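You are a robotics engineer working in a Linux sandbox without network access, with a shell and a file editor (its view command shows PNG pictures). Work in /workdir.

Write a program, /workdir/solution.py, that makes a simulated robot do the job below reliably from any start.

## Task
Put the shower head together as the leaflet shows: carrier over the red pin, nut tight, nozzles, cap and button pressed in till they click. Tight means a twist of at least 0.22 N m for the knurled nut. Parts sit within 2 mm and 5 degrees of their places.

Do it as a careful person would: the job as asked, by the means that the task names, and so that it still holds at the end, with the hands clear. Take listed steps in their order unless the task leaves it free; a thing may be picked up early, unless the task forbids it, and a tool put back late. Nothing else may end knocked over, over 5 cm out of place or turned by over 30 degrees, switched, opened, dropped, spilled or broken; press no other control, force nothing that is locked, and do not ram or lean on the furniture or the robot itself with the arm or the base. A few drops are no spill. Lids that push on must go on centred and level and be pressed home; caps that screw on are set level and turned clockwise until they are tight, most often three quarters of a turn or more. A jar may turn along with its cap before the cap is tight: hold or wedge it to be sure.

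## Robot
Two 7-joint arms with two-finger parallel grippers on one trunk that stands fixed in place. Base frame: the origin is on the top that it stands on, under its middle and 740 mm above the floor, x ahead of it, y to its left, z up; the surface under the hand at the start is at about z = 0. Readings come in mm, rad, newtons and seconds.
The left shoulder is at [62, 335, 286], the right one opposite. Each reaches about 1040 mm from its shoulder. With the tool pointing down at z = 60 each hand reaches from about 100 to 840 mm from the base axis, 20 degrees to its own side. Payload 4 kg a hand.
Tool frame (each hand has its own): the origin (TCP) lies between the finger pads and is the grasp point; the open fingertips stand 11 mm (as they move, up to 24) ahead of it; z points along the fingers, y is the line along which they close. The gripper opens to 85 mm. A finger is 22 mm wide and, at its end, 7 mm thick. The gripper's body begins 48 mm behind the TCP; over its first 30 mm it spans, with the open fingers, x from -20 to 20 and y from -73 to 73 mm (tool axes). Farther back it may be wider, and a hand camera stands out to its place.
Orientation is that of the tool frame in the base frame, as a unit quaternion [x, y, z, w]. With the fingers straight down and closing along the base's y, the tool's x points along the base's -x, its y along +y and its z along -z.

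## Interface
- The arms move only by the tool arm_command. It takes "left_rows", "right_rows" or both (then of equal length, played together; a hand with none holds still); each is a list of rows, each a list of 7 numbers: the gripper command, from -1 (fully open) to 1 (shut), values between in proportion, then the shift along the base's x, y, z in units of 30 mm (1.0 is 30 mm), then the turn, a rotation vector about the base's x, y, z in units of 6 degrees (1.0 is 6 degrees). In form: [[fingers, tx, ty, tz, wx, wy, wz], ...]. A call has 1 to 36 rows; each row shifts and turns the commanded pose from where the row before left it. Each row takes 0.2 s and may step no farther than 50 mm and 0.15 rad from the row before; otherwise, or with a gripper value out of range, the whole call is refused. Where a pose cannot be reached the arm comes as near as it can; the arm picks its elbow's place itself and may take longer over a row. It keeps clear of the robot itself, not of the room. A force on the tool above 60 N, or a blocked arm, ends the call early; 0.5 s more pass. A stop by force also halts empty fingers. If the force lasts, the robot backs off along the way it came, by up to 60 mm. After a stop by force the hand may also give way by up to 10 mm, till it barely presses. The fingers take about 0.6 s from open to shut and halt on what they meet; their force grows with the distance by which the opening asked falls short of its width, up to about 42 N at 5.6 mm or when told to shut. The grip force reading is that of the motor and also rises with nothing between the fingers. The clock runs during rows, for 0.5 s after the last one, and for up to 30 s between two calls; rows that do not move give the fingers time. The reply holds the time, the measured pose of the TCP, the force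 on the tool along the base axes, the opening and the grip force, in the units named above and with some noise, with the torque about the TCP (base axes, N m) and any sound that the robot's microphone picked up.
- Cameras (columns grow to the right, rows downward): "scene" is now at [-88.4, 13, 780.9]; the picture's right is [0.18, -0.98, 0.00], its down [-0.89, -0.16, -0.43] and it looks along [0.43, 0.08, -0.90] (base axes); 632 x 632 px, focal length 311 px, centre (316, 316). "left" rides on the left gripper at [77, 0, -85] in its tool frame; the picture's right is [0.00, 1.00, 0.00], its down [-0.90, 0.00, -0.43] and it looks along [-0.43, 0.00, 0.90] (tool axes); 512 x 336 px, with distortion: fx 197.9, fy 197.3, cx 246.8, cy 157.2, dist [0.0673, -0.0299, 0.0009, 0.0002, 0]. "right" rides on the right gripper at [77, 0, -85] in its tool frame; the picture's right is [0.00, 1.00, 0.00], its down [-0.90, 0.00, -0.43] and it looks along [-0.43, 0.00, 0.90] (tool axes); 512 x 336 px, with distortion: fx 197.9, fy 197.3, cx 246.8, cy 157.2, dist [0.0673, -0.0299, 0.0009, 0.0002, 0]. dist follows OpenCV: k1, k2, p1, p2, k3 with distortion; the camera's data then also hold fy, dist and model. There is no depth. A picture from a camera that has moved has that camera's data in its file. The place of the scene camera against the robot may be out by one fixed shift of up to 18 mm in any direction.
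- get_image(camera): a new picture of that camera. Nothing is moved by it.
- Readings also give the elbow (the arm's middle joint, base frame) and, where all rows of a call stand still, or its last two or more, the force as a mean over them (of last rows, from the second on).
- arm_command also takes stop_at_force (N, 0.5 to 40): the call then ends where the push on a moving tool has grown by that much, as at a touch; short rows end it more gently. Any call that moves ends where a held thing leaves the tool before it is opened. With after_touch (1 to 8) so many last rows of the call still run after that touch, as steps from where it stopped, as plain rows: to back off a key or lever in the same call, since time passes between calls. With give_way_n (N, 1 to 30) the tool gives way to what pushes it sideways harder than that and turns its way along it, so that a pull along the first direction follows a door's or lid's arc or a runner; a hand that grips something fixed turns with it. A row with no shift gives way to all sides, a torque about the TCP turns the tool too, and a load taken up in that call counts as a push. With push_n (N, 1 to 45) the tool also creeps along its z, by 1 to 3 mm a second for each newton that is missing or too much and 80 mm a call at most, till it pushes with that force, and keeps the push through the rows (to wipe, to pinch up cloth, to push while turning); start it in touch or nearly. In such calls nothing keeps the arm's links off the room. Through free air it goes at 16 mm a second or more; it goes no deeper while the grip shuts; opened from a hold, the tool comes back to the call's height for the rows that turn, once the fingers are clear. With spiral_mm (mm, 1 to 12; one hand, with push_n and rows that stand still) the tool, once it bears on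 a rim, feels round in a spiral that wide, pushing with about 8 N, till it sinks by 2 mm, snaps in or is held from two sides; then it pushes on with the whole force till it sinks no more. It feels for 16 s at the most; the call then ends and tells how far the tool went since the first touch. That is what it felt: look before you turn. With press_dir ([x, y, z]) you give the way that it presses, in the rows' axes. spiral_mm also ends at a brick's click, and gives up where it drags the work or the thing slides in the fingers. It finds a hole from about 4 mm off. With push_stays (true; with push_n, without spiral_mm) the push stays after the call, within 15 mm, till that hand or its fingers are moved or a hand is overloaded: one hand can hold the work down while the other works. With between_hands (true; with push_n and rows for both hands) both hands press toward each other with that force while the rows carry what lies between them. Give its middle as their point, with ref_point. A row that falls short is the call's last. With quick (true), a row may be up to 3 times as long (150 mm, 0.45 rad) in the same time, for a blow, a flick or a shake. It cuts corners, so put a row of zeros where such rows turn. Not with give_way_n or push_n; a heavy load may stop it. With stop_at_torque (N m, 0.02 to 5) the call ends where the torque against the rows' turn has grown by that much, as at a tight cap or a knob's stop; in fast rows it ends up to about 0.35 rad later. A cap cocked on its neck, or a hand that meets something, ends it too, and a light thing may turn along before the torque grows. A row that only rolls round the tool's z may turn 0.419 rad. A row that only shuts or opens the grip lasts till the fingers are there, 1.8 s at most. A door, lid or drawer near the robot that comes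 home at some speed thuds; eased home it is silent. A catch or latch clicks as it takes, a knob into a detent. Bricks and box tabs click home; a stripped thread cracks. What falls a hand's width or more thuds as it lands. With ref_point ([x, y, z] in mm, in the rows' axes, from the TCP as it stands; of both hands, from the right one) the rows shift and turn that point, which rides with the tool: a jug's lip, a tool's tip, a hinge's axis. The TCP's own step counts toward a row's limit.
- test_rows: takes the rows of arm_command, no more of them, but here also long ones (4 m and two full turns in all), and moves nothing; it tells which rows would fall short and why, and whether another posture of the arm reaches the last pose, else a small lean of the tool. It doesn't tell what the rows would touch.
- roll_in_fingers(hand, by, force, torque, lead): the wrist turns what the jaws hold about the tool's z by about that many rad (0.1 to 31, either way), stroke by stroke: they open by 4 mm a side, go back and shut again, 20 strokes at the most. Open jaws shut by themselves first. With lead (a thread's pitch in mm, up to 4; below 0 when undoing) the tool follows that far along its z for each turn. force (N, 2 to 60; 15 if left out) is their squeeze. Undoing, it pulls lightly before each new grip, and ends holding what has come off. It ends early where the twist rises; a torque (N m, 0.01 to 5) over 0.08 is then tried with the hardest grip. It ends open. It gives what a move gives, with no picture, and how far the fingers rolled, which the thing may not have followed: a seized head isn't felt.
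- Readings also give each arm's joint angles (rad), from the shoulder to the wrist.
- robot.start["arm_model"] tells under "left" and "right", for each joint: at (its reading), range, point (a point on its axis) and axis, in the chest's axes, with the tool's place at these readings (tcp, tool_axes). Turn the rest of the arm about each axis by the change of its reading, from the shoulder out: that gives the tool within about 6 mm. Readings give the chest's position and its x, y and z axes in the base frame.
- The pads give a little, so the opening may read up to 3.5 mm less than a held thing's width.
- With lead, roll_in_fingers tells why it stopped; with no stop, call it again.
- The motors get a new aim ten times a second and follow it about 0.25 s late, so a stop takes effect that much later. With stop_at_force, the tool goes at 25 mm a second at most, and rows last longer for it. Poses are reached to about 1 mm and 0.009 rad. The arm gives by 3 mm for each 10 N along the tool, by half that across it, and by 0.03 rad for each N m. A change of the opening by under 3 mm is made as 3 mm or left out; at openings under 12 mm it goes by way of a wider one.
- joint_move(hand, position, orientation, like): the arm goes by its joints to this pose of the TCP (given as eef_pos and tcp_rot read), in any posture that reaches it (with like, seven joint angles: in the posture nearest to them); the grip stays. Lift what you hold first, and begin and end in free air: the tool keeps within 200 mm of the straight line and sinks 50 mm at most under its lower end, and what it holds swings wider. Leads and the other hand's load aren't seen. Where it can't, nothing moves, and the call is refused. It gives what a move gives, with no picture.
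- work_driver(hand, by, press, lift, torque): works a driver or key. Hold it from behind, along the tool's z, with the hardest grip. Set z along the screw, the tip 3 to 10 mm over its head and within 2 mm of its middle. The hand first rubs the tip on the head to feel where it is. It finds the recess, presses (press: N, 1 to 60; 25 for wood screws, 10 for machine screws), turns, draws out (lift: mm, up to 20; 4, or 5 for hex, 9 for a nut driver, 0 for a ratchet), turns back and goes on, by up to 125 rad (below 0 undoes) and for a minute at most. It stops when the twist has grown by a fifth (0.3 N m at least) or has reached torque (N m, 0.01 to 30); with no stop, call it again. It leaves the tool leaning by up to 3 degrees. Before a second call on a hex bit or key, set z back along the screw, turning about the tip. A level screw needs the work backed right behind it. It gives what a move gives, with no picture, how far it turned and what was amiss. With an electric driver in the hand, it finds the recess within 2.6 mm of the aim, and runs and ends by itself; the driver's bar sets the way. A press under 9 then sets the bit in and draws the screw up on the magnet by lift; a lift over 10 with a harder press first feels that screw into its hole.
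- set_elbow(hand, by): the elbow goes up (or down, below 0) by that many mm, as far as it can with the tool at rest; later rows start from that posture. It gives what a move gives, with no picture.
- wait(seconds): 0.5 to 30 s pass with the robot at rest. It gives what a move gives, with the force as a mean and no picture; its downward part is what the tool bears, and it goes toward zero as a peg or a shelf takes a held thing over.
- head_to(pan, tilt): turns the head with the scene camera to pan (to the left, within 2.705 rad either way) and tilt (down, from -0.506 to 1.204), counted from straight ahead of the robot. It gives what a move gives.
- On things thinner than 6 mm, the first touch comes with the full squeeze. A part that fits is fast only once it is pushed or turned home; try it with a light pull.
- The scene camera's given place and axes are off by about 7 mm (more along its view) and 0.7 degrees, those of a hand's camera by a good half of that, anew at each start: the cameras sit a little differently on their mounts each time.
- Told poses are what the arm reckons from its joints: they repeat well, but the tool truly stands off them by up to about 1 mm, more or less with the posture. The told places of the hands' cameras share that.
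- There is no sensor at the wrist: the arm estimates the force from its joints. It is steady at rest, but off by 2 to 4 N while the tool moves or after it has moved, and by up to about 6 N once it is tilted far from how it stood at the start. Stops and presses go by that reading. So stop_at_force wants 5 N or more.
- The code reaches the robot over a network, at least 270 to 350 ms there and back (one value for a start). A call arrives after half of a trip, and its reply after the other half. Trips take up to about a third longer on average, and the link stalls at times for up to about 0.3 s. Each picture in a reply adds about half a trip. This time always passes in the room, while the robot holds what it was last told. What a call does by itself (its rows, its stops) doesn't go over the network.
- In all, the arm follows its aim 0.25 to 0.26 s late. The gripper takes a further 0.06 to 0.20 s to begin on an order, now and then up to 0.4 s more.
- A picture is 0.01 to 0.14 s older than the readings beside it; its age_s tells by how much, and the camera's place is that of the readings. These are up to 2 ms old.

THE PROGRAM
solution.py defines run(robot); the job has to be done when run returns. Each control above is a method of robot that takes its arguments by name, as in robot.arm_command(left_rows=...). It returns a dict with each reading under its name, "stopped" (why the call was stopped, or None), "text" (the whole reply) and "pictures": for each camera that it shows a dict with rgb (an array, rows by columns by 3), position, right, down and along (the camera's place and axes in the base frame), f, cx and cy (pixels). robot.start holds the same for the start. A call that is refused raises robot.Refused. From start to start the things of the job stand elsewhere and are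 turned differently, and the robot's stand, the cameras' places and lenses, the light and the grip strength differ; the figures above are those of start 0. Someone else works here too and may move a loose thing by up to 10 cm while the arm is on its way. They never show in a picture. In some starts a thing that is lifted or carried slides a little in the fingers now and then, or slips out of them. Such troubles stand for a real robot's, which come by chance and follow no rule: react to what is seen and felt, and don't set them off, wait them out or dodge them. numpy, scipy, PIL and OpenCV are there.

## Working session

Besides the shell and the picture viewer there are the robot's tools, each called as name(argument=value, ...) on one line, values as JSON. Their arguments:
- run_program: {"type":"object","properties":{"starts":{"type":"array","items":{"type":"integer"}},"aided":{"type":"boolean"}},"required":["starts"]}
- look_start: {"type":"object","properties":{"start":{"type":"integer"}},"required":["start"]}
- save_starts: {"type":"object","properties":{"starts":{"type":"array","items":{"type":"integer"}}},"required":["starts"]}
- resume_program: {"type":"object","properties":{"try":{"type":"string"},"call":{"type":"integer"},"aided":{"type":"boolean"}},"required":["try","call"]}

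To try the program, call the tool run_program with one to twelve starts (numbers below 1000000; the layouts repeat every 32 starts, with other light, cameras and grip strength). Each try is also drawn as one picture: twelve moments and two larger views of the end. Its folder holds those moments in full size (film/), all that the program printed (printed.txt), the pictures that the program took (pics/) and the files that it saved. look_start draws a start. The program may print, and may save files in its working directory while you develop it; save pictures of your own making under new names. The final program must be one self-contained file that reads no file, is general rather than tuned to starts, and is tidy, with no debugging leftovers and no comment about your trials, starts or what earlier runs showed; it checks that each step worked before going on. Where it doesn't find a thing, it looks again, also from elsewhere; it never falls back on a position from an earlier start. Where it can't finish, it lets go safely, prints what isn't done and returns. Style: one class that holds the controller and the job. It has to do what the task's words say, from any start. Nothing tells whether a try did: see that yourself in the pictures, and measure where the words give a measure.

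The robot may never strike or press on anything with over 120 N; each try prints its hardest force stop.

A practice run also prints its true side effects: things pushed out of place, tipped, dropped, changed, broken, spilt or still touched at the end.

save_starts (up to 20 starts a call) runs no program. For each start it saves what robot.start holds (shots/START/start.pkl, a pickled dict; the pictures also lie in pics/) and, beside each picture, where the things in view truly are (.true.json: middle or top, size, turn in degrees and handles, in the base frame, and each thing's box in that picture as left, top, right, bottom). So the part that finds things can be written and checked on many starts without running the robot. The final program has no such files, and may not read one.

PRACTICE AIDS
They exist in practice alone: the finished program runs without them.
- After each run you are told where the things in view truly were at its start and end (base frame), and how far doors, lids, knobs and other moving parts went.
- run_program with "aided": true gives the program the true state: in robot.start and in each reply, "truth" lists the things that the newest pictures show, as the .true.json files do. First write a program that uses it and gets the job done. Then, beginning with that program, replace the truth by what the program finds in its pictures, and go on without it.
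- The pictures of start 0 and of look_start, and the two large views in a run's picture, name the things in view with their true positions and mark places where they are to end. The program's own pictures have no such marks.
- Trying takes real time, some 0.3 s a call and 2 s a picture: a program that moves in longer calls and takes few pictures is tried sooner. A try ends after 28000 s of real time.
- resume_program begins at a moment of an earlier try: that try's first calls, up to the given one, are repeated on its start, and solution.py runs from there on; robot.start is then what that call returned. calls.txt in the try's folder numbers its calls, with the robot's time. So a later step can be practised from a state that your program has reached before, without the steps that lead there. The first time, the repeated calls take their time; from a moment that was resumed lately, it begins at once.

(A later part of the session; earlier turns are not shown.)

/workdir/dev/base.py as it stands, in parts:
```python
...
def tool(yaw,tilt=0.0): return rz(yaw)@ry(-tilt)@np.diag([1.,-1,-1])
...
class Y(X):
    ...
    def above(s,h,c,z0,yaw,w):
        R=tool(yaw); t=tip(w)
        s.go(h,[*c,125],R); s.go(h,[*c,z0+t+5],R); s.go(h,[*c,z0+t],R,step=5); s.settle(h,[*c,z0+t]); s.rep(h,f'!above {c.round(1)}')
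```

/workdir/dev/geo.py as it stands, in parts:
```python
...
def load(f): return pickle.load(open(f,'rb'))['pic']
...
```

View /workdir/v/c.png

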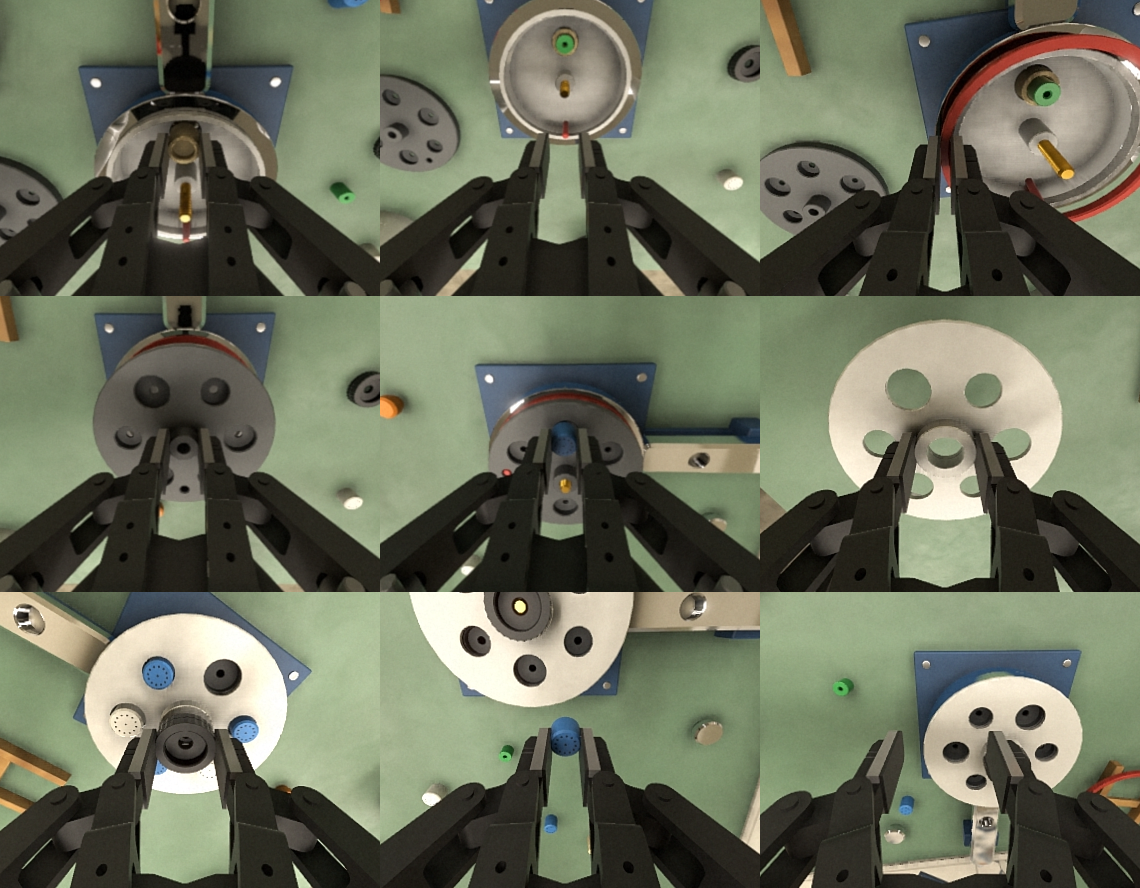

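```bash
mkdir -p /workdir/src && cd /workdir && cat > src/a_model.py <<'E'
"""Puts the shower head together in the order of its leaflet.

Lengths are in mm and angles in degrees. A pose is a 4x4 matrix. A part's own frame lies in the
middle of its underside; the body's frame lies on the table under the stud, x along the handle.
"""
from collections import namedtuple
from itertools import product

import cv2
import numpy as np
from numpy.linalg import inv, norm
from scipy.ndimage import gaussian_filter1d, maximum_filter
from scipy.optimize import least_squares
from scipy.spatial.transform import Rotation

# ---------------------------------------------------------------------------------- geometry

DOWN = np.diag([1.0, -1.0, -1.0, 1.0])


def pose(xyz=(0, 0, 0), yaw=0.0, tilt=0.0):
    """A pose turned by yaw about the vertical, with its x axis raised by tilt."""
    cy, cp = np.cos(np.radians([yaw, tilt]))
    sy, sp = np.sin(np.radians([yaw, tilt]))
    return np.array([[cy * cp, -sy, -cy * sp, xyz[0]], [sy * cp, cy, -sy * sp, xyz[1]],
                     [sp, 0, cp, xyz[2]], [0, 0, 0, 1]])


def nudge(change):
    """The pose for a shift and a rotation vector, given as six numbers."""
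    result = pose(change[:3])
    result[:3, :3] = Rotation.from_rotvec(change[3:6], degrees=True).as_matrix()
    return result


def raised(frame, height):
    return pose((0, 0, height)) @ frame


def transform(frame, points):
    return np.asarray(points, float) @ frame[:3, :3].T + frame[:3, 3]


def yaw_of(frame):
    return np.degrees(np.arctan2(-frame[0, 1], frame[1, 1]))


def turn_between(first, second):
    return Rotation.from_matrix(second[:3, :3] @ first[:3, :3].T).as_rotvec(degrees=True)


def distance(first, second):
    """How far apart two poses are, seen from above."""
    return norm(first[:2, 3] - second[:2, 3])


def polar(radius, angle, z=0.0):
    return radius * np.cos(np.radians(angle)), radius * np.sin(np.radians(angle)), z


def lattice(xs, ys, zs):
    return np.stack(np.meshgrid(xs, ys, zs, indexing='ij'), -1).reshape(-1, 3).astype(float)


def circle(radius, near_z, far_z=None, at=(0, 0), sign=0):
    """Outline rows: x, y, outward normal, height on the camera's side and on the other, sign.

    The sign is 1 where the picture is brighter outside the line, -1 where darker, else 0.
    """
    angles = np.linspace(0, 2 * np.pi, int(12 + 1.2 * radius), endpoint=False)
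    normals = np.stack([np.cos(angles), np.sin(angles)], 1)
    rest = np.tile([near_z, near_z if far_z is None else far_z, sign], (len(angles), 1))
    return np.hstack([at[:2] + radius * normals, normals, rest])


def square(half, z):
    sides = ((1, 0), (0, 1), (-1, 0), (0, -1))
    return np.array([[half * nx - s * ny, half * ny + s * nx, nx, ny, z, z, 0]
                     for nx, ny in sides for s in np.linspace(-0.9, 0.9, 18) * half])


def block(frame, x, y, top, half=(0, 0), radius=0):
    """An upright box with rounded sides that stands on the table, as an obstacle."""
    return [*transform(frame, (x, y, 0))[:2], np.radians(yaw_of(frame)), *half, radius, top]


def clearance(points, blocks):
    """The least gap between the points and the obstacles; below 0 if one lies inside."""
    x, y, yaw, half_x, half_y, radius, top = np.array(blocks).T[:, :, None]
    dx, dy = points[:, 0] - x, points[:, 1] - y
    along = np.abs(dx * np.cos(yaw) + dy * np.sin(yaw)) - half_x
    across = np.abs(dy * np.cos(yaw) - dx * np.sin(yaw)) - half_y
    beside = np.hypot(along.clip(0), across.clip(0)) + np.maximum(along, across).clip(None, 0)
    return np.maximum(beside - radius, points[:, 2] - top).min()


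# ---------------------------------------------------------------------------------- the robot

SHOULDERS = {'left': np.array([60.0, 330.0, 286.0]), 'right': np.array([60.0, -330.0, 286.0])}
UPPER_ARM, FOREARM, HAND_LENGTH = 420.8, 314.3, 309.5
FULL_OPENING = 85.0
FINGER_HALF_WIDTH = 11.0


def posture(hand, tool):
    """Joint angles (rad) for a tool pose with the elbow straight up; None if out of reach."""
    side = 1 if hand == 'left' else -1
    wrist = tool[:3, 3] - HAND_LENGTH * tool[:3, 2] - SHOULDERS[hand]
    span, azimuth = norm(wrist), np.arctan2(wrist[1], wrist[0])
    if not 265 < span < 724:
        return None
    elbow = np.arccos((span ** 2 - UPPER_ARM ** 2 - FOREARM ** 2) / (2 * UPPER_ARM * FOREARM))
    lift = np.arccos(wrist[2] / span) - np.arctan2(FOREARM * np.sin(elbow),
                                                   UPPER_ARM + FOREARM * np.cos(elbow))
    forearm = Rotation.from_euler('ZY', [azimuth, lift + elbow]).as_matrix()
    rest = forearm.T @ tool[:3, :3] @ np.diag([-1.0, -1.0, 1.0])
    twist, bend, roll = Rotation.from_matrix(rest).as_euler('ZYZ')
    if abs(twist) > np.pi / 2:
        twist, bend, roll = twist - np.sign(twist) * np.pi, -bend, roll - np.sign(roll) * np.pi
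    if abs(azimuth) > 2.0 or abs(bend) > 1.95 or abs(roll) > 2.8:
        return None
    return np.array([-side * azimuth, lift, 0, elbow, side * twist, bend, side * roll])


def fingertip(opening):
    """How far the fingertips stand ahead of the TCP; they swing forward as they close."""
    return np.sqrt(56.8 ** 2 - (opening / 2 - 5.5) ** 2) - 32.1


def finger_sections(opening):
    """Cross-sections of a finger, from its tip back: z, half width, inner y and outer y."""
    tip, inner = fingertip(opening), opening / 2
    return [(tip, 11, inner, inner + 7), (tip - 5, 11, inner, inner + 8),
            (tip - 8, 11, inner, inner + 13), (tip - 26, 11, inner, inner + 14),
            (tip - 36, 19, inner, inner + 28), (-48, 20, min(inner, 12), min(inner + 56, 73)),
            (-78, 20, 0, 73)]


def hand_points(opening):
    """Points on the fingers, the camera and the wrist, in the tool frame."""
    fingers = [lattice((-half, 0, half), (-outer, -inner, inner, outer), z)
               for z, half, inner, outer in finger_sections(opening)]
    camera = lattice((50, 100), (-48, 0, 48), (-125, -70))
    wrist = [polar(47, angle, z) for angle in range(0, 360, 30) for z in range(-330, -70, 50)]
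    return np.vstack(fingers + [camera, wrist])


# ---------------------------------------------------------------------------------- the parts

# A pixel's colour is (log green/red, log green/blue, log brightness), less that of the table.
COLOURS = {'table': (0, 0, 0), 'shade': (0, 0, -0.7), 'green': (0.38, 0.28, -0.3),
           'blue': (0.18, -0.42, -0.2), 'orange': (-0.6, 0.5, 0), 'red': (-0.7, 0, -0.4),
           'wood': (-0.45, 0.25, -0.2), 'tan': (-0.25, 0.1, 0.25), 'white': (-0.17, -0.14, 0.55),
           'beige': (-0.2, -0.06, 0.05), 'grey': (-0.16, -0.17, -0.25),
           'black': (-0.17, -0.14, -1.0)}
HIDDEN = len(COLOURS)
TABLE, METAL = 'table shade', 'white beige grey black'

RAIN_POCKETS = [polar(40, angle) for angle in (30, 150, 270)]
JET_POCKETS = [polar(40, angle) for angle in (90, 210, 330)]
INLET, BUTTON_HOLE, PIN = (33.7, 0), (119, 0), (-49.2, 0)
PIN_HOLE = circle(4, 8.8, at=PIN, sign=1)


def pockets(rain_radius, jet_radius, z):
    return np.vstack([circle(rain_radius, z, at=at, sign=1) for at in RAIN_POCKETS]
                     + [circle(jet_radius, z, at=at, sign=1) for at in JET_POCKETS])


# band: the radii and height of the top's coloured area; rim and holes: outlines;
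# hubs: discs (radius, z) that hide what lies behind them; width: between the fingers;
# grip_z: the fingertips' height in a grip; floor: the height of what lies under them
Part = namedtuple('Part', 'radius height colour band rim width grip_z floor holes hubs',
                  defaults=(0, (), ()))
PARTS = {
    'filter': Part(11, 20, 'tan', (0, 10, 20), circle(11, 0, 20), 22, 12),
    'limiter': Part(7.3, 14, 'green', (3, 7, 14), circle(7.3, 0, 14), 14.6, 7.5),
    'ring': Part(64.5, 6, 'red', (59, 64, 5),
                 np.vstack([circle(64.5, 1, 5), circle(58.5, 5, 1)]), 6, 0.5),
    'carrier': Part(63.5, 21, 'grey black', (53, 62, 8.8), circle(63.5, 0, 8.8), 19, 11, 8.8,
                    pockets(11.7, 9.7, 8.8), [(10.5, 21)]),
    'rain nozzle': Part(11, 17, 'white', (0, 10, 17), circle(11, 0, 17), 22, 8),
    'jet nozzle': Part(8.8, 17, 'blue', (0, 8, 17), circle(8.8, 0, 17), 17.6, 8),
    'spray face': Part(68.5, 28.3, 'white', (54, 66, 19.6), circle(68.5, 0, 19.6), 35.4, 21, 19.6,
                       pockets(11.85, 9.8, 19.6), [(19, 28.3)]),
    'nut': Part(18, 11.7, 'black grey', (7, 17, 11.7), circle(17.8, 0, 11.7), 35.5, 3),
    'cap': Part(15, 14, METAL, (0, 13, 14), circle(13, 14), 30, 5),
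    'button': Part(10.5, 15.3, 'orange', (0, 9.5, 14), circle(10.5, 7, 13), 21, 5),
}
RING_WALL, REST_HEIGHT = 61.5, 12.0

BODY_OUTLINE = np.vstack(
    [circle(54, 46, sign=1), circle(58, 46), square(80, 6.7), circle(11.55, 25.5, at=INLET, sign=1)]
    + [circle(3.7, 9.5, at=at, sign=-1) for at in product((-68, 68), repeat=2)])


def body_pattern():
    """Where the blue plate, the metal and the bare table show round the body."""
    plate = lattice(np.arange(-75, 76, 10), np.arange(-75, 76, 10), 6.7)
    plate = plate[(norm(plate[:, :2], axis=1) > 84) & (np.abs(plate[:, :2]).min(1) > 25)]
    around = square(88, 0)[:, [0, 1, 4]]
    bowl = circle(56, 46)[::2, [0, 1, 4]]
    handle = lattice(np.arange(100, 210, 10), (-8, 8), 37)
    return [(plate, 'blue', 2), (around, TABLE, 1), (bowl, METAL, 1), (handle, METAL, 1)]


def leaflet_pattern():
    """Where paper and table show; the frame lies in the middle of the sheet's lower edge."""
    across, slope = np.linspace(-200, 200, 21), pose(tilt=63)
    sheet = transform(slope, lattice((15, 60, 150, 280), across, 0))
    ends = transform(slope, lattice(np.arange(10, 290, 30), (-222, 222), 0))
    return [(sheet, METAL, 3), (lattice(-12, across, 0), TABLE, 1), (ends, TABLE, 1)]


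def body_blocks(body):
    return [block(body, 0, 0, 10, half=(80, 80)), block(body, 0, 0, 62, radius=70),
            block(body, 0, 0, 88, radius=18), block(body, 150, 0, 40, half=(75, 24))]


def leaflet_blocks(leaflet):
    return [block(leaflet, (195 + front) / 2, 0, 2 * front + 27, half=((195 - front) / 2, 230))
            for front in np.arange(0, 135, 13.5)]


ROBOT_BLOCKS = [block(pose(), x, y, 900, radius=radius)
                for x, y, radius in ((0, 0, 62), (60, 330, 68), (60, -330, 68))]

E
cat > src/b_vision.py <<'E'
# ---------------------------------------------------------------------------------- vision

View = namedtuple('View', 'camera lens rgb labels')
Thing = namedtuple('Thing', 'name pose score')


def project(view, points):
    """Pixel positions of points in the base frame; those behind the camera land far outside."""
    local = (points - view.camera[:3, 3]) @ view.camera[:3, :3]
    depth = np.maximum(local[..., 2], 1e-3)
    x, y = local[..., 0] / depth, local[..., 1] / depth
    fx, fy, cx, cy, k1, k2, p1, p2, k3 = view.lens
    r2 = np.minimum(x * x + y * y, 3.0)
    gain = 1 + r2 * (k1 + r2 * (k2 + r2 * k3)) + 2 * (p1 * y + p2 * x).clip(-0.01, 0.01)
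    return np.stack([cx + fx * (x * gain + p2 * r2), cy + fy * (y * gain + p1 * r2)], -1)


def make_view(picture, mount):
    """A picture with its camera's mount corrected and each pixel's nearest colour."""
    camera = pose(picture['position'])
    camera[:3, :3] = np.transpose([picture['right'], picture['down'], picture['along']])
    lens = (picture['f'], picture.get('fy', picture['f']), picture['cx'], picture['cy'],
            *picture.get('dist', [0.0] * 5))
    rgb = np.asarray(picture['rgb'], np.float32)
    logs = np.log(cv2.GaussianBlur(cv2.resize(rgb, None, fx=2, fy=2), (0, 0), 0.9) + 8)
    shades = np.dstack([logs[..., 1] - logs[..., 0], logs[..., 1] - logs[..., 2], logs.mean(2)])
    greenish = shades[(shades[..., 0] > 0.08) & (shades[..., 1] > 0.1) & (logs[..., 1] > 4)]
    if len(greenish):
        shades -= np.median(greenish[::7], axis=0)
    gaps = [np.square(shades - np.float32(colour)) @ np.float32([1, 1, 0.03])
            for colour in COLOURS.values()]
    return View(camera @ nudge(mount), lens, rgb / 255, np.argmin(gaps, axis=0).astype(np.uint8))


def hide_fingers(view, tool, opening):
    sections = finger_sections(opening)
    for side, pair in product((-1, 1), zip(sections, sections[1:])):
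        corners = np.vstack([lattice((-half, half), (side * inner, side * outer), z)
                             for z, half, inner, outer in pair])
        pixels = (2 * project(view, transform(tool, corners)) + 0.5).clip(-9999, 9999)
        hull = cv2.convexHull(pixels.round().astype(np.int32))
        cv2.fillConvexPoly(view.labels, hull, HIDDEN)
        cv2.polylines(view.labels, [hull], True, HIDDEN, 9)


def labels_at(view, points):
    column, row = np.moveaxis((2 * project(view, points) + 1).clip(-1, 9999).astype(int), -1, 0)
    rows, columns = view.labels.shape
    inside = (row > 5) & (row < rows - 6) & (column > 5) & (column < columns - 6)
    return np.where(inside, view.labels[row * inside, column * inside], HIDDEN)


def shows(labels, colours, unseen=0.0):
    """1 where a label is one of the colours, 0 where it is another, unseen where it is hidden."""
    return np.float32([name in colours.split() for name in COLOURS] + [unseen])[labels]


def rgb_at(view, pixels):
    pixels = pixels.astype(np.float32)
    return cv2.remap(view.rgb, pixels[..., 0], pixels[..., 1], cv2.INTER_LINEAR,
                     borderMode=cv2.BORDER_REPLICATE)


def ground_map(view, centre, reach, z, cell):
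    """The labels on a level square, and the points they belong to."""
    steps = np.arange(-reach, reach + cell, cell)
    points = lattice(centre[0] + steps, centre[1] + steps, z).reshape(len(steps), len(steps), 3)
    return labels_at(view, points), points


def band_mean(image, inner, outer, cell):
    """For each cell, the image's mean between two radii round it."""
    steps = np.arange(-int(outer / cell) - 1, int(outer / cell) + 2) * cell
    radius = np.hypot(*np.meshgrid(steps, steps))
    kernel = (np.minimum(radius - inner, outer - radius) / cell + 0.5).clip(0, 1)
    return cv2.filter2D(image, -1, np.float32(kernel / kernel.sum()))


def detect_parts(view, centre, reach, blocks, cell=2.0):
    """The parts that lie on the table within reach of centre, clear of the fixed things."""
    ground, points = ground_map(view, centre, reach + 80, 0, cell)
    found = []
    for name, part in PARTS.items():
        base = REST_HEIGHT if name == 'ring' else 0
        inner, outer, z = part.band
        top = ground_map(view, centre, reach + 80, base + z, cell)[0]
        bare = np.maximum(shows(ground, TABLE), shows(top, TABLE))
        same = np.minimum(shows(ground, part.colour), shows(top, part.colour))
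        score = band_mean(shows(top, part.colour), inner, outer, cell) * band_mean(
            0.5 * (1 + bare - same), part.radius + 2, part.radius + 7, cell) ** 2
        for cell_index in zip(*np.nonzero((score > 0.3) & (score == maximum_filter(score, 9)))):
            place = points[cell_index] + (0, 0, base)
            if norm(place[:2] - centre[:2]) < reach and clearance(place[None], blocks) > 4:
                found.append(Thing(name, pose(place), float(score[cell_index])))
    things = []
    for thing in sorted(found, key=lambda t: -t.score * (3 if PARTS[t.name].radius > 50 else 1)):
        if all(distance(thing.pose, other.pose) > 0.75 * (PARTS[thing.name].radius
               + PARTS[other.name].radius) for other in things):
            things.append(thing)
    return things


def match_pattern(view, pattern, guess, reach, turn):
    """The pose near the guess at which the pattern's colours fit best, and the share that fits."""
    total = sum(weight for _, _, weight in pattern)
    for count in (9, 5, 5):
        shifts = lattice(*(np.linspace(-r, r, 2 * count + 1) for r in reach), 0)
        trials = []
        for yaw in np.linspace(-turn, turn, max(7, int(turn / 3) + 1)):
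            scores = sum(weight * shows(labels_at(view, transform(
                guess, shifts[:, None] + transform(pose(yaw=yaw), points))), colours, 0.4).mean(1)
                for points, colours, weight in pattern)
            trials.append((scores.max() / total, yaw, shifts[scores.argmax()]))
        score, yaw, shift = max(trials, key=lambda trial: trial[0])
        guess, reach, turn = guess @ pose(shift, yaw), np.divide(reach, count - 2), min(turn / 2, 6)
    return guess, score


def detect_body(view):
    labels, points = ground_map(view, (550, 0), 600, 15, 4.0)
    score = (band_mean(shows(labels, 'blue'), 75, 105, 4.0)
             * band_mean(shows(labels, METAL), 0, 55, 4.0)
             * band_mean(shows(labels, TABLE), 120, 150, 4.0))
    guess = pose((*points.reshape(-1, 3)[score.argmax(), :2], 0))
    return match_pattern(view, body_pattern(), guess, (40, 40), 180)


def outline_points(view, outline, frame, hubs=()):
    """An outline's points and normals in its own frame, and which of them the camera sees."""
    eye = transform(inv(frame), view.camera[:3, 3])
    near = ((eye[:2] - outline[:, :2]) * outline[:, 2:4]).sum(1) > 0
    points = np.column_stack([outline[:, :2], np.where(near, outline[:, 4], outline[:, 5])])
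    seen = labels_at(view, transform(frame, points)) != HIDDEN
    for radius, z in hubs:
        crossing = points + (eye - points) * ((z - points[:, 2:]) / (eye[2] - points[:, 2:]))
        seen &= (points[:, 2] >= z) | (norm(crossing[:, :2], axis=1) > radius)
    return points, np.column_stack([outline[:, 2:4], np.zeros(len(outline))]), seen


def find_edges(view, outline, frame, hubs, reach):
    """For the outline's visible points, the picture's edges within reach pixels across it."""
    points, normals, seen = outline_points(view, outline, frame, hubs)
    pixels = project(view, transform(frame, points))
    along = project(view, transform(frame, points + 0.1 * np.cross((0, 0, 1), normals))) - pixels
    along /= norm(along, axis=1, keepdims=True) + 1e-9
    across = along[:, ::-1] * (-1, 1)
    offsets = np.arange(-reach - 1, reach + 1.01, 0.25)
    line = pixels[:, None] + offsets[:, None] * across[:, None]
    profile = sum(rgb_at(view, line + step * along[:, None]) for step in (-1, 0, 1)) / 3
    slope = 4 * gaussian_filter1d(profile, 2.0, axis=1, order=1)
    sign = outline[:, 6:]
    strength = np.where(sign == 0, norm(slope, axis=2) / np.sqrt(3), sign * slope.mean(2))
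    before, middle, after = strength[:, 3:-5], strength[:, 4:-4], strength[:, 5:-3]
    peaks = middle * ((middle >= before) & (middle > after))
    best = np.arange(len(points)), np.argmax(peaks * np.exp(-(offsets[4:-4] / reach) ** 2), 1)
    curve = np.minimum(before[best] - 2 * middle[best] + after[best], -1e-9)
    offset = offsets[4:-4][best[1]] + 0.125 * ((before[best] - after[best]) / curve).clip(-1, 1)
    good = seen & (peaks[best] > 0.012)
    return points[good], (pixels + offset[:, None] * across)[good], across[good], seen.sum()


def fit_edges(scene, outline, hubs, spread, reaches):
    """The numbers for which scene(numbers), a list of (view, pose), puts the outline on edges.

    spread is how far each number may be from 0. Also gives the share of the outline that fits.
    """
    def misses(numbers, edges):
        return np.concatenate([((project(view, transform(frame, points)) - pixels) * across).sum(1)
                               for (view, frame), (points, pixels, across, _)
                               in zip(scene(numbers * spread), edges)])

    scaled = np.zeros(len(spread))
    for reach in reaches:
        edges = [find_edges(view, outline, frame, hubs, reach)
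                 for view, frame in scene(scaled * spread)]
        scaled = least_squares(lambda x: np.append(misses(x, edges), 0.2 * x), scaled,
                               loss='cauchy', f_scale=reach / 5).x
    visible = max(sum(edge[3] for edge in edges), len(outline) / 4)
    return scaled * spread, np.sum(np.abs(misses(scaled, edges)) < 0.8) / visible


def fit_pose(view, outline, frame, spread, hubs=(), reaches=(4, 2.5, 1.5)):
    """Refines a pose along and about its own axes, each by about its spread."""
    change, quality = fit_edges(lambda numbers: [(view, frame @ nudge(numbers))],
                                outline, hubs, np.array(spread, float), reaches)
    return frame @ nudge(change), quality


def contrast(view, outline, frame, hubs):
    """The mean difference in colour across an outline."""
    points, normals, seen = outline_points(view, outline, frame, hubs)
    outer, inner = rgb_at(view, project(view, transform(frame, [points + normals, points - normals])))
    return np.sum(norm(outer - inner, axis=1) * seen) / max(seen.sum(), 1)


def locate(view, name, guess):
    """The exact pose of a part that lies flat near the guess, and the share of outline that fits."""
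    part = PARTS[name]
    frame, quality = fit_pose(view, part.rim, guess, (5, 5, 0, 0, 0, 0))
    if len(part.holes):
        frame = max((frame @ pose(yaw=yaw) for yaw in range(120)),
                    key=lambda trial: contrast(view, part.holes, trial, part.hubs))
        frame, quality = fit_pose(view, np.vstack([part.rim, part.holes]), frame,
                                  (2, 2, 0, 0, 0, 3), part.hubs, (2.5, 1.5))
    if name == 'carrier':
        frame = max((frame @ pose(yaw=yaw) for yaw in (0, 120, 240)),
                    key=lambda trial: contrast(view, PIN_HOLE, trial, part.hubs))
    return frame, quality


E
cat > dev/lib.py <<'E'
import sys,json,pickle,time,glob,os
exec(open('/workdir/src/a_model.py').read()); exec(open('/workdir/src/b_vision.py').read())
np.set_printoptions(suppress=True,precision=2,linewidth=170)
TN={'water filter':'filter','flow limiter':'limiter','sealing ring':'ring','nozzle carrier':'carrier','spray face':'spray face','rain nozzle':'rain nozzle','jet nozzle':'jet nozzle','knurled nut':'nut','trim cap':'cap','mode button':'button'}
PAL=np.array([(110,160,110),(70,110,70),(0,255,0),(0,80,255),(255,140,0),(255,0,0),(140,80,20),(230,200,90),(255,255,255),(200,170,160),(120,120,120),(0,0,0),(255,0,255)],np.uint8)
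def save(f,rgb): cv2.imwrite(f,np.ascontiguousarray(rgb[...,::-1]))
def grid(ims,n):
    h=max(i.shape[0] for i in ims); w=max(i.shape[1] for i in ims)
    ims=[np.pad(i,((0,h-i.shape[0]),(0,w-i.shape[1]),(0,0))) for i in ims]
    while len(ims)%n: ims.append(np.zeros_like(ims[0]))
    return np.vstack([np.hstack(ims[i:i+n]) for i in range(0,len(ims),n)])
def up(im,k): return cv2.resize(np.ascontiguousarray(im),None,fx=k,fy=k,interpolation=cv2.INTER_CUBIC)
def toolof(rd,h):
    T=pose(rd[h+'_eef_pos']); T[:3,:3]=Rotation.from_quat(rd[h+'_tcp_rot']).as_matrix(); return T
def draw(view,pts,k=2,col=(255,0,255),im=None):
    if im is None: im=up((view.rgb*255).round().astype(np.uint8),k).copy()
    for u,v in (project(view,np.asarray(pts,float))+.5)*k-.5:
        if abs(u)<9999 and abs(v)<9999: cv2.circle(im,(int(round(u*16)),int(round(v*16))),12,col,-1,cv2.LINE_AA,4)
    return im
E
cat > dev/t_scene.py <<'E'
exec(open('/workdir/dev/lib.py').read())
ims=[]
for i in range(16):
    d=pickle.load(open(f'shots/{i}/start.pkl','rb')); t0=time.time()
    v=make_view(d['pictures']['scene'],np.zeros(6))
    body,s=detect_body(v); t1=time.time()
    leaf,sl=match_pattern(v,leaflet_pattern(),body@pose((265,0,0)),(70,250),18); t2=time.time()
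    th=detect_parts(v,body[:3,3],620,body_blocks(body)+leaflet_blocks(leaf)+ROBOT_BLOCKS); t3=time.time()
    T=json.load(open(f'shots/{i}/pics/000_scene.true.json'))['things']
    L=[t for t in T if t['name']=='leaflet'][0]
    lc=transform(leaf,(96,0,0))
    out=[]; used=set()
    for t in T:
        if t['name'] not in TN: continue
        c=[(norm(x.pose[:2,3]-t['centre'][:2]),j) for j,x in enumerate(th)]; e,j=min(c)
        if e>35: out.append(f"MISS {TN[t['name']]}{t['centre'][:2]}"); continue
        used.add(j)
        if th[j].name!=TN[t['name']]: out.append(f"{TN[t['name']]}->{th[j].name}")
    ex=[f"+{x.name}{x.pose[:2,3].round()} {x.score:.2f}" for j,x in enumerate(th) if j not in used]
    print(i,body[:2,3].round(),round(yaw_of(body)),round(s,2),'leaf',transform(inv(leaf),L['centre'])[:2].round(),round((yaw_of(leaf)-90-L['yaw']+180)%360-180),round(sl,2),'min',round(min(th[j].score for j in used),2),out,ex,np.diff([t0,t1,t2,t3]) if i==0 else '')
    if i in (1,12): ims.append(PAL[v.labels][300:1000,300:1000])
save('v/a.png',grid(ims,2))
E
python3 dev/t_scene.py
```

```text
0 [318.  43.] 0 0.95 leaf [97.  4.] -3 0.91 min 0.63 ['nut->cap'] ['+rain nozzle[548. 123.] 0.46', '+cap[818. 265.] 0.43', '+cap[818. 353.] 0.43', '+rain nozzle[404. 457.] 0.42', '+cap[818. 297.] 0.40', '+cap[822. 203.] 0.38', '+cap[816. 403.] 0.38', '+cap[820. 235.] 0.37', '+rain nozzle[562.  13.] 0.37', '+rain nozzle[528. 473.] 0.36', '+cap[814. 329.] 0.36', '+rain nozzle[552.  93.] 0.35', '+rain nozzle[438. 519.] 0.33', '+filter[366. 201.] 0.32', '+rain nozzle[524. 493.] 0.31'] [0.6  0.03 0.59]
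1 [583.  30.] -90 0.78 leaf [97. 52.] 2 0.86 min 0.47 ['nut->cap', 'MISS button[653.0, -129.0]'] ['+rain nozzle[895. -50.] 0.56', '+cap[743. 334.] 0.53', '+cap[777. 342.] 0.44', '+cap[847. 346.] 0.39', '+cap[687. 158.] 0.37', '+cap[ 463. -492.] 0.36', '+cap[693. 132.] 0.36', '+cap[ 831. -246.] 0.35', '+cap[ 981. -288.] 0.34', '+nut[ 429. -488.] 0.33', '+nut[ 903. -266.] 0.32', '+rain nozzle[ 923. -148.] 0.32', '+nut[ 505. -498.] 0.31'] 
2 [325.   6.] 0 0.9 leaf [ 80. -11.] -1 0.92 min 0.47 ['rain nozzle->cap', 'rain nozzle->cap', 'rain nozzle->cap', 'nut->cap'] ['+jet nozzle[ 545. -264.] 0.98', '+limiter[163. -90.] 0.97', '+rain nozzle[431. 336.] 0.45', '+cap[ 847. -304.] 0.44', '+cap[ 847. -220.] 0.43', '+rain nozzle[581. -42.] 0.43', '+rain nozzle[581. -60.] 0.41', '+cap[ 847. -256.] 0.41', '+rain nozzle[577. 102.] 0.39', '+filter[389. 188.] 0.39', '+rain nozzle[399. 382.] 0.39', '+rain nozzle[409. 356.] 0.39', '+cap[567. 274.] 0.36', '+rain nozzle[569. 168.] 0.35', '+rain nozzle[583. -94.] 0.35', '+rain nozzle[577.  60.] 0.35', '+rain nozzle[567. 220.] 0.34', '+rain nozzle[569. 192.] 0.34', '+cap[569. 142.] 0.31', '+rain nozzle[ 29. 400.] 0.30'] 
3 [321.  54.] -1 0.93 leaf [97. -5.] -5 0.91 min 0.46 ['rain nozzle->cap', 'nut->cap'] ['+cap[761. 264.] 0.52', '+cap[831. 348.] 0.48', '+rain nozzle[475. 392.] 0.46', '+rain nozzle[515. 348.] 0.44', '+cap[829. 374.] 0.43', '+filter[407. 164.] 0.40', '+rain nozzle[483. 366.] 0.40', '+cap[615. 174.] 0.37', '+rain nozzle[607. 108.] 0.36', '+cap[781. 230.] 0.35', '+cap[831. 406.] 0.35', '+rain nozzle[595.  48.] 0.34', '+rain nozzle[469. 418.] 0.34', '+rain nozzle[601.  74.] 0.33', '+cap[827. 314.] 0.32', '+filter[399. 232.] 0.32'] 
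4 [319.   4.] 1 0.93 leaf [ 91. -16.] 1 0.92 min 0.47 ['nut->cap'] ['+cap[ 803. -376.] 0.61', '+cap[811. 340.] 0.50', '+rain nozzle[ 561. -162.] 0.43', '+cap[817. 284.] 0.40', '+rain nozzle[561. 100.] 0.39', '+cap[ 827. -326.] 0.39', '+rain nozzle[ 561. -206.] 0.37', '+rain nozzle[565.  48.] 0.36', '+cap[815. 258.] 0.36', '+rain nozzle[279. 366.] 0.36', '+rain nozzle[563. -40.] 0.35', '+rain nozzle[333. 478.] 0.34', '+rain nozzle[561. 126.] 0.34', '+rain nozzle[313. 482.] 0.33', '+filter[369. 198.] 0.32'] 
5 [641.  40.] 2 0.71 leaf [-421. -530.] 105 0.71 min 0.33 ['MISS limiter[546.0, -76.0]', 'ring->filter', 'carrier->cap', 'spray face->rain nozzle', 'MISS jet nozzle[420.0, 178.0]', 'MISS rain nozzle[334.0, 132.0]', 'MISS jet nozzle[645.0, 184.0]', 'nut->cap', 'button->rain nozzle'] ['+carrier[811.  74.] 0.97', '+spray face[1035.  -48.] 0.95', '+rain nozzle[369. 138.] 1.00', '+jet nozzle[681. 188.] 0.97', '+jet nozzle[455. 182.] 0.96', '+limiter[583. -70.] 0.89', '+jet nozzle[ 617. -110.] 0.79', '+rain nozzle[967. -30.] 0.68', '+cap[655. -90.] 0.61', '+jet nozzle[ 607. -132.] 0.59', '+jet nozzle[617. -76.] 0.57', '+jet nozzle[ 619. -138.] 0.55', '+jet nozzle[551. -14.] 0.54', '+jet nozzle[551.  80.] 0.50', '+jet nozzle[549.   6.] 0.50', '+cap[829. 340.] 0.50', '+cap[ 647. -174.] 0.50', '+filter[ 809. -138.] 0.49', '+jet nozzle[549.  52.] 0.47', '+jet nozzle[551.  26.] 0.47', '+filter[ 801. -100.] 0.46', '+button[383. -66.] 0.46', '+cap[843. 180.] 0.45', '+filter[829. -72.] 0.44', '+rain nozzle[ 439. -220.] 0.44', '+cap[137. 334.] 0.44', '+filter[749. -40.] 0.44', '+cap[977. -10.] 0.42', '+filter[ 831. -132.] 0.40', '+cap[ 657. -128.] 0.38', '+cap[ 443. -394.] 0.37', '+filter[761. -68.] 0.37', '+nut[ 551. -486.] 0.36', '+nut[1151.  282.] 0.35', '+cap[803. -42.] 0.34', '+cap[1053.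 -304.] 0.34', '+rain nozzle[ 549. -214.] 0.34', '+cap[ 409. -484.] 0.34', '+cap[ 795. -164.] 0.34', '+nut[ 601. -490.] 0.33', '+nut[869. 174.] 0.32', '+cap[ 495. -480.] 0.32', '+cap[ 371. -482.] 0.32', '+rain nozzle[ 717. -208.] 0.31', '+rain nozzle[1071. -356.] 0.30', '+rain nozzle[ 689. -204.] 0.30', '+filter[ 769. -158.] 0.30'] 
6 [321. 107.] -1 0.95 leaf [94. -4.] 0 0.92 min 0.56 ['nut->cap'] ['+cap[ 725. -195.] 0.62', '+cap[ 717. -345.] 0.62', '+cap[ 755. -323.] 0.53', '+rain nozzle[333. 455.] 0.48', '+cap[ 833. -103.] 0.47', '+cap[ 759. -203.] 0.45', '+cap[831.  -7.] 0.44', '+cap[829. -45.] 0.41', '+cap[827. -73.] 0.39', '+rain nozzle[311. 513.] 0.39', '+rain nozzle[311. 473.] 0.38', '+cap[ 829. -145.] 0.38', '+rain nozzle[383. 443.] 0.38', '+rain nozzle[401. 557.] 0.34', '+rain nozzle[419. 541.] 0.33', '+rain nozzle[355. 563.] 0.33', '+cap[ 789. -179.] 0.33', '+rain nozzle[569. 433.] 0.31', '+rain nozzle[ 29. 399.] 0.30'] 
7 [332.   8.] 0 0.91 leaf [79. -7.] -2 0.91 min 0.37 ['nut->cap'] ['+cap[788. 350.] 0.60', '+cap[838. 310.] 0.53', '+filter[412. 148.] 0.48', '+cap[860. 254.] 0.41', '+rain nozzle[386. 308.] 0.41', '+cap[562.  10.] 0.39', '+rain nozzle[342. 342.] 0.38', '+cap[860. 226.] 0.38', '+rain nozzle[358. 314.] 0.34', '+rain nozzle[616. 138.] 0.33', '+jet nozzle[246. -50.] 0.32', '+rain nozzle[460. 400.] 0.31', '+nut[ 852. -328.] 0.30'] 
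8 [620.  38.] -90 0.73 leaf [ 99. -13.] 2 0.87 min 0.42 ['ring->filter', 'nut->cap', 'button->filter'] ['+rain nozzle[966.   2.] 0.70', '+nut[792. 344.] 0.66', '+rain nozzle[972. -30.] 0.63', '+cap[714. 294.] 0.57', '+rain nozzle[984.  28.] 0.55', '+cap[788. 380.] 0.51', '+nut[860. 326.] 0.44', '+filter[ 814. -102.] 0.40', '+filter[742. -12.] 0.39', '+filter[832. -92.] 0.38', '+filter[802. -64.] 0.37', '+filter[756. -36.] 0.37', '+cap[818. 302.] 0.37', '+filter[822. -28.] 0.37', '+cap[744. 112.] 0.37', '+filter[ 766. -106.] 0.35', '+nut[744. 300.] 0.35', '+cap[750.  88.] 0.35', '+rain nozzle[1014. -250.] 0.34', '+cap[ 480. -490.] 0.34', '+filter[764. -12.] 0.32', '+filter[ 782. -126.] 0.31', '+nut[ 640. -480.] 0.30'] 
9 [339.  64.] 0 0.93 leaf [ 75. -12.] -3 0.92 min 0.42 ['MISS carrier[252.0, 415.0]', 'spray face->rain nozzle', 'nut->cap'] ['+spray face[515. 446.] 0.83', '+carrier[277. 446.] 0.63', '+cap[871. 342.] 0.42', '+cap[ 847. -256.] 0.41', '+jet nozzle[253. 140.] 0.41', '+rain nozzle[451. 452.] 0.41', '+jet nozzle[251. -12.] 0.39', '+cap[ 845. -288.] 0.39', '+rain nozzle[ 43. 420.] 0.33', '+rain nozzle[569. 484.] 0.33', '+rain nozzle[519. 382.] 0.32', '+cap[483. 382.] 0.32', '+rain nozzle[551. 496.] 0.32', '+jet nozzle[251.   6.] 0.32', '+jet nozzle[251. 124.] 0.31'] 
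10 [271.  92.] 0 0.91 leaf [96.  7.] -3 0.93 min 0.52 ['rain nozzle->cap', 'nut->cap'] ['+rain nozzle[277. 460.] 0.45', '+cap[775. 358.] 0.39', '+cap[775. 400.] 0.38', '+cap[ 781. -242.] 0.37', '+cap[547. 266.] 0.33', '+rain nozzle[329. 430.] 0.33'] 
11 [298. 101.] -1 0.94 leaf [118.  -2.] -2 0.93 min 0.53 ['nut->cap'] ['+cap[ 790. -259.] 0.54', '+cap[788. 347.] 0.47', '+cap[788. 403.] 0.41', '+cap[788. 461.] 0.37', '+cap[ 796. -221.] 0.37', '+cap[786. 429.] 0.36', '+rain nozzle[546. 251.] 0.35', '+rain nozzle[544. 143.] 0.35', '+rain nozzle[546. 173.] 0.34', '+rain nozzle[546. 193.] 0.34', '+rain nozzle[484. 511.] 0.34', '+rain nozzle[498. 493.] 0.34', '+rain nozzle[ 14. 387.] 0.32', '+rain nozzle[504. 445.] 0.31', '+rain nozzle[536. 229.] 0.31', '+rain nozzle[440. 523.] 0.30'] 
12 [491. -34.] 90 0.76 leaf [99. -9.] -3 0.9 min 0.47 ['nut->cap', 'button->filter'] ['+jet nozzle[793.  82.] 0.75', '+jet nozzle[773.  38.] 0.73', '+cap[ 927. -330.] 0.56', '+cap[ 975. -300.] 0.53', '+cap[ 929. -366.] 0.51', '+cap[ 871. -286.] 0.48', '+cap[ 827. -280.] 0.43', '+cap[ 927. -276.] 0.42', '+nut[1017. -316.] 0.40', '+nut[ 897. -288.] 0.38', '+cap[251. 488.] 0.35', '+cap[879. 266.] 0.33', '+rain nozzle[ 129. -122.] 0.33', '+filter[647. 132.] 0.31', '+nut[421. 486.] 0.31', '+cap[389.  80.] 0.30', '+cap[ 73. -16.] 0.30'] 
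13 [324.  58.] 0 0.93 leaf [ 90. -14.] -2 0.9 min 0.52 ['rain nozzle->cap', 'nut->cap'] ['+cap[ 720. -316.] 0.61', '+cap[824. 322.] 0.52', '+rain nozzle[574. 180.] 0.44', '+cap[830. 366.] 0.42', '+rain nozzle[248. 338.] 0.41', '+cap[830. 280.] 0.40', '+jet nozzle[238. -14.] 0.39', '+cap[830. 406.] 0.39', '+rain nozzle[570. 120.] 0.37', '+rain nozzle[206. 374.] 0.36', '+rain nozzle[322. 422.] 0.34', '+rain nozzle[566. 142.] 0.33', '+jet nozzle[238.  -0.] 0.32', '+rain nozzle[566. 162.] 0.31', '+filter[398. 196.] 0.31', '+rain nozzle[220. 346.] 0.31', '+cap[574. -14.] 0.31'] 
14 [345. 151.] -1 0.9 leaf [63. -2.] -2 0.92 min 0.42 ['MISS spray face[247.0, 531.0]', 'jet nozzle->limiter', 'rain nozzle->cap', 'nut->cap'] ['+jet nozzle[467.  43.] 0.98', '+cap[ 845. -177.] 0.59', '+filter[399. 341.] 0.44', '+cap[ 861. -111.] 0.43', '+jet nozzle[259.  77.] 0.41', '+cap[863. -71.] 0.40', '+cap[867.  -7.] 0.40', '+rain nozzle[285. 487.] 0.36', '+rain nozzle[339. 563.] 0.33', '+rain nozzle[257. 607.] 0.32', '+rain nozzle[341. 545.] 0.31', '+jet nozzle[257. 215.] 0.31'] 
15 [604.  19.] -94 0.73 leaf [83. 25.] 2 0.89 min 0.31 ['nut->cap', 'button->filter'] ['+rain nozzle[960.  85.] 0.74', '+rain nozzle[964. 125.] 0.60', '+cap[ 786. -229.] 0.56', '+cap[784. 315.] 0.56', '+jet nozzle[514. -39.] 0.51', '+jet nozzle[514. -23.] 0.49', '+jet nozzle[514.  -9.] 0.49', '+jet nozzle[514.  19.] 0.46', '+jet nozzle[520.  77.] 0.45', '+cap[ 902. -227.] 0.45', '+cap[142. 381.] 0.44', '+cap[ 866. -333.] 0.43', '+cap[964.  61.] 0.42', '+rain nozzle[ 358. -237.] 0.41', '+cap[ 820. -233.] 0.41', '+cap[ 870. -297.] 0.40', '+jet nozzle[518.  53.] 0.39', '+cap[940. 333.] 0.38', '+nut[ 860. -219.] 0.37', '+cap[826.  49.] 0.36', '+cap[706. 157.] 0.34', '+filter[764. -65.] 0.34', '+cap[ 448. -491.] 0.34', '+cap[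 898. -271.] 0.33', '+cap[ 980. -247.] 0.33', '+nut[ 406. -501.] 0.33', '+nut[832. 325.] 0.32', '+cap[856. 303.] 0.32'] 
```

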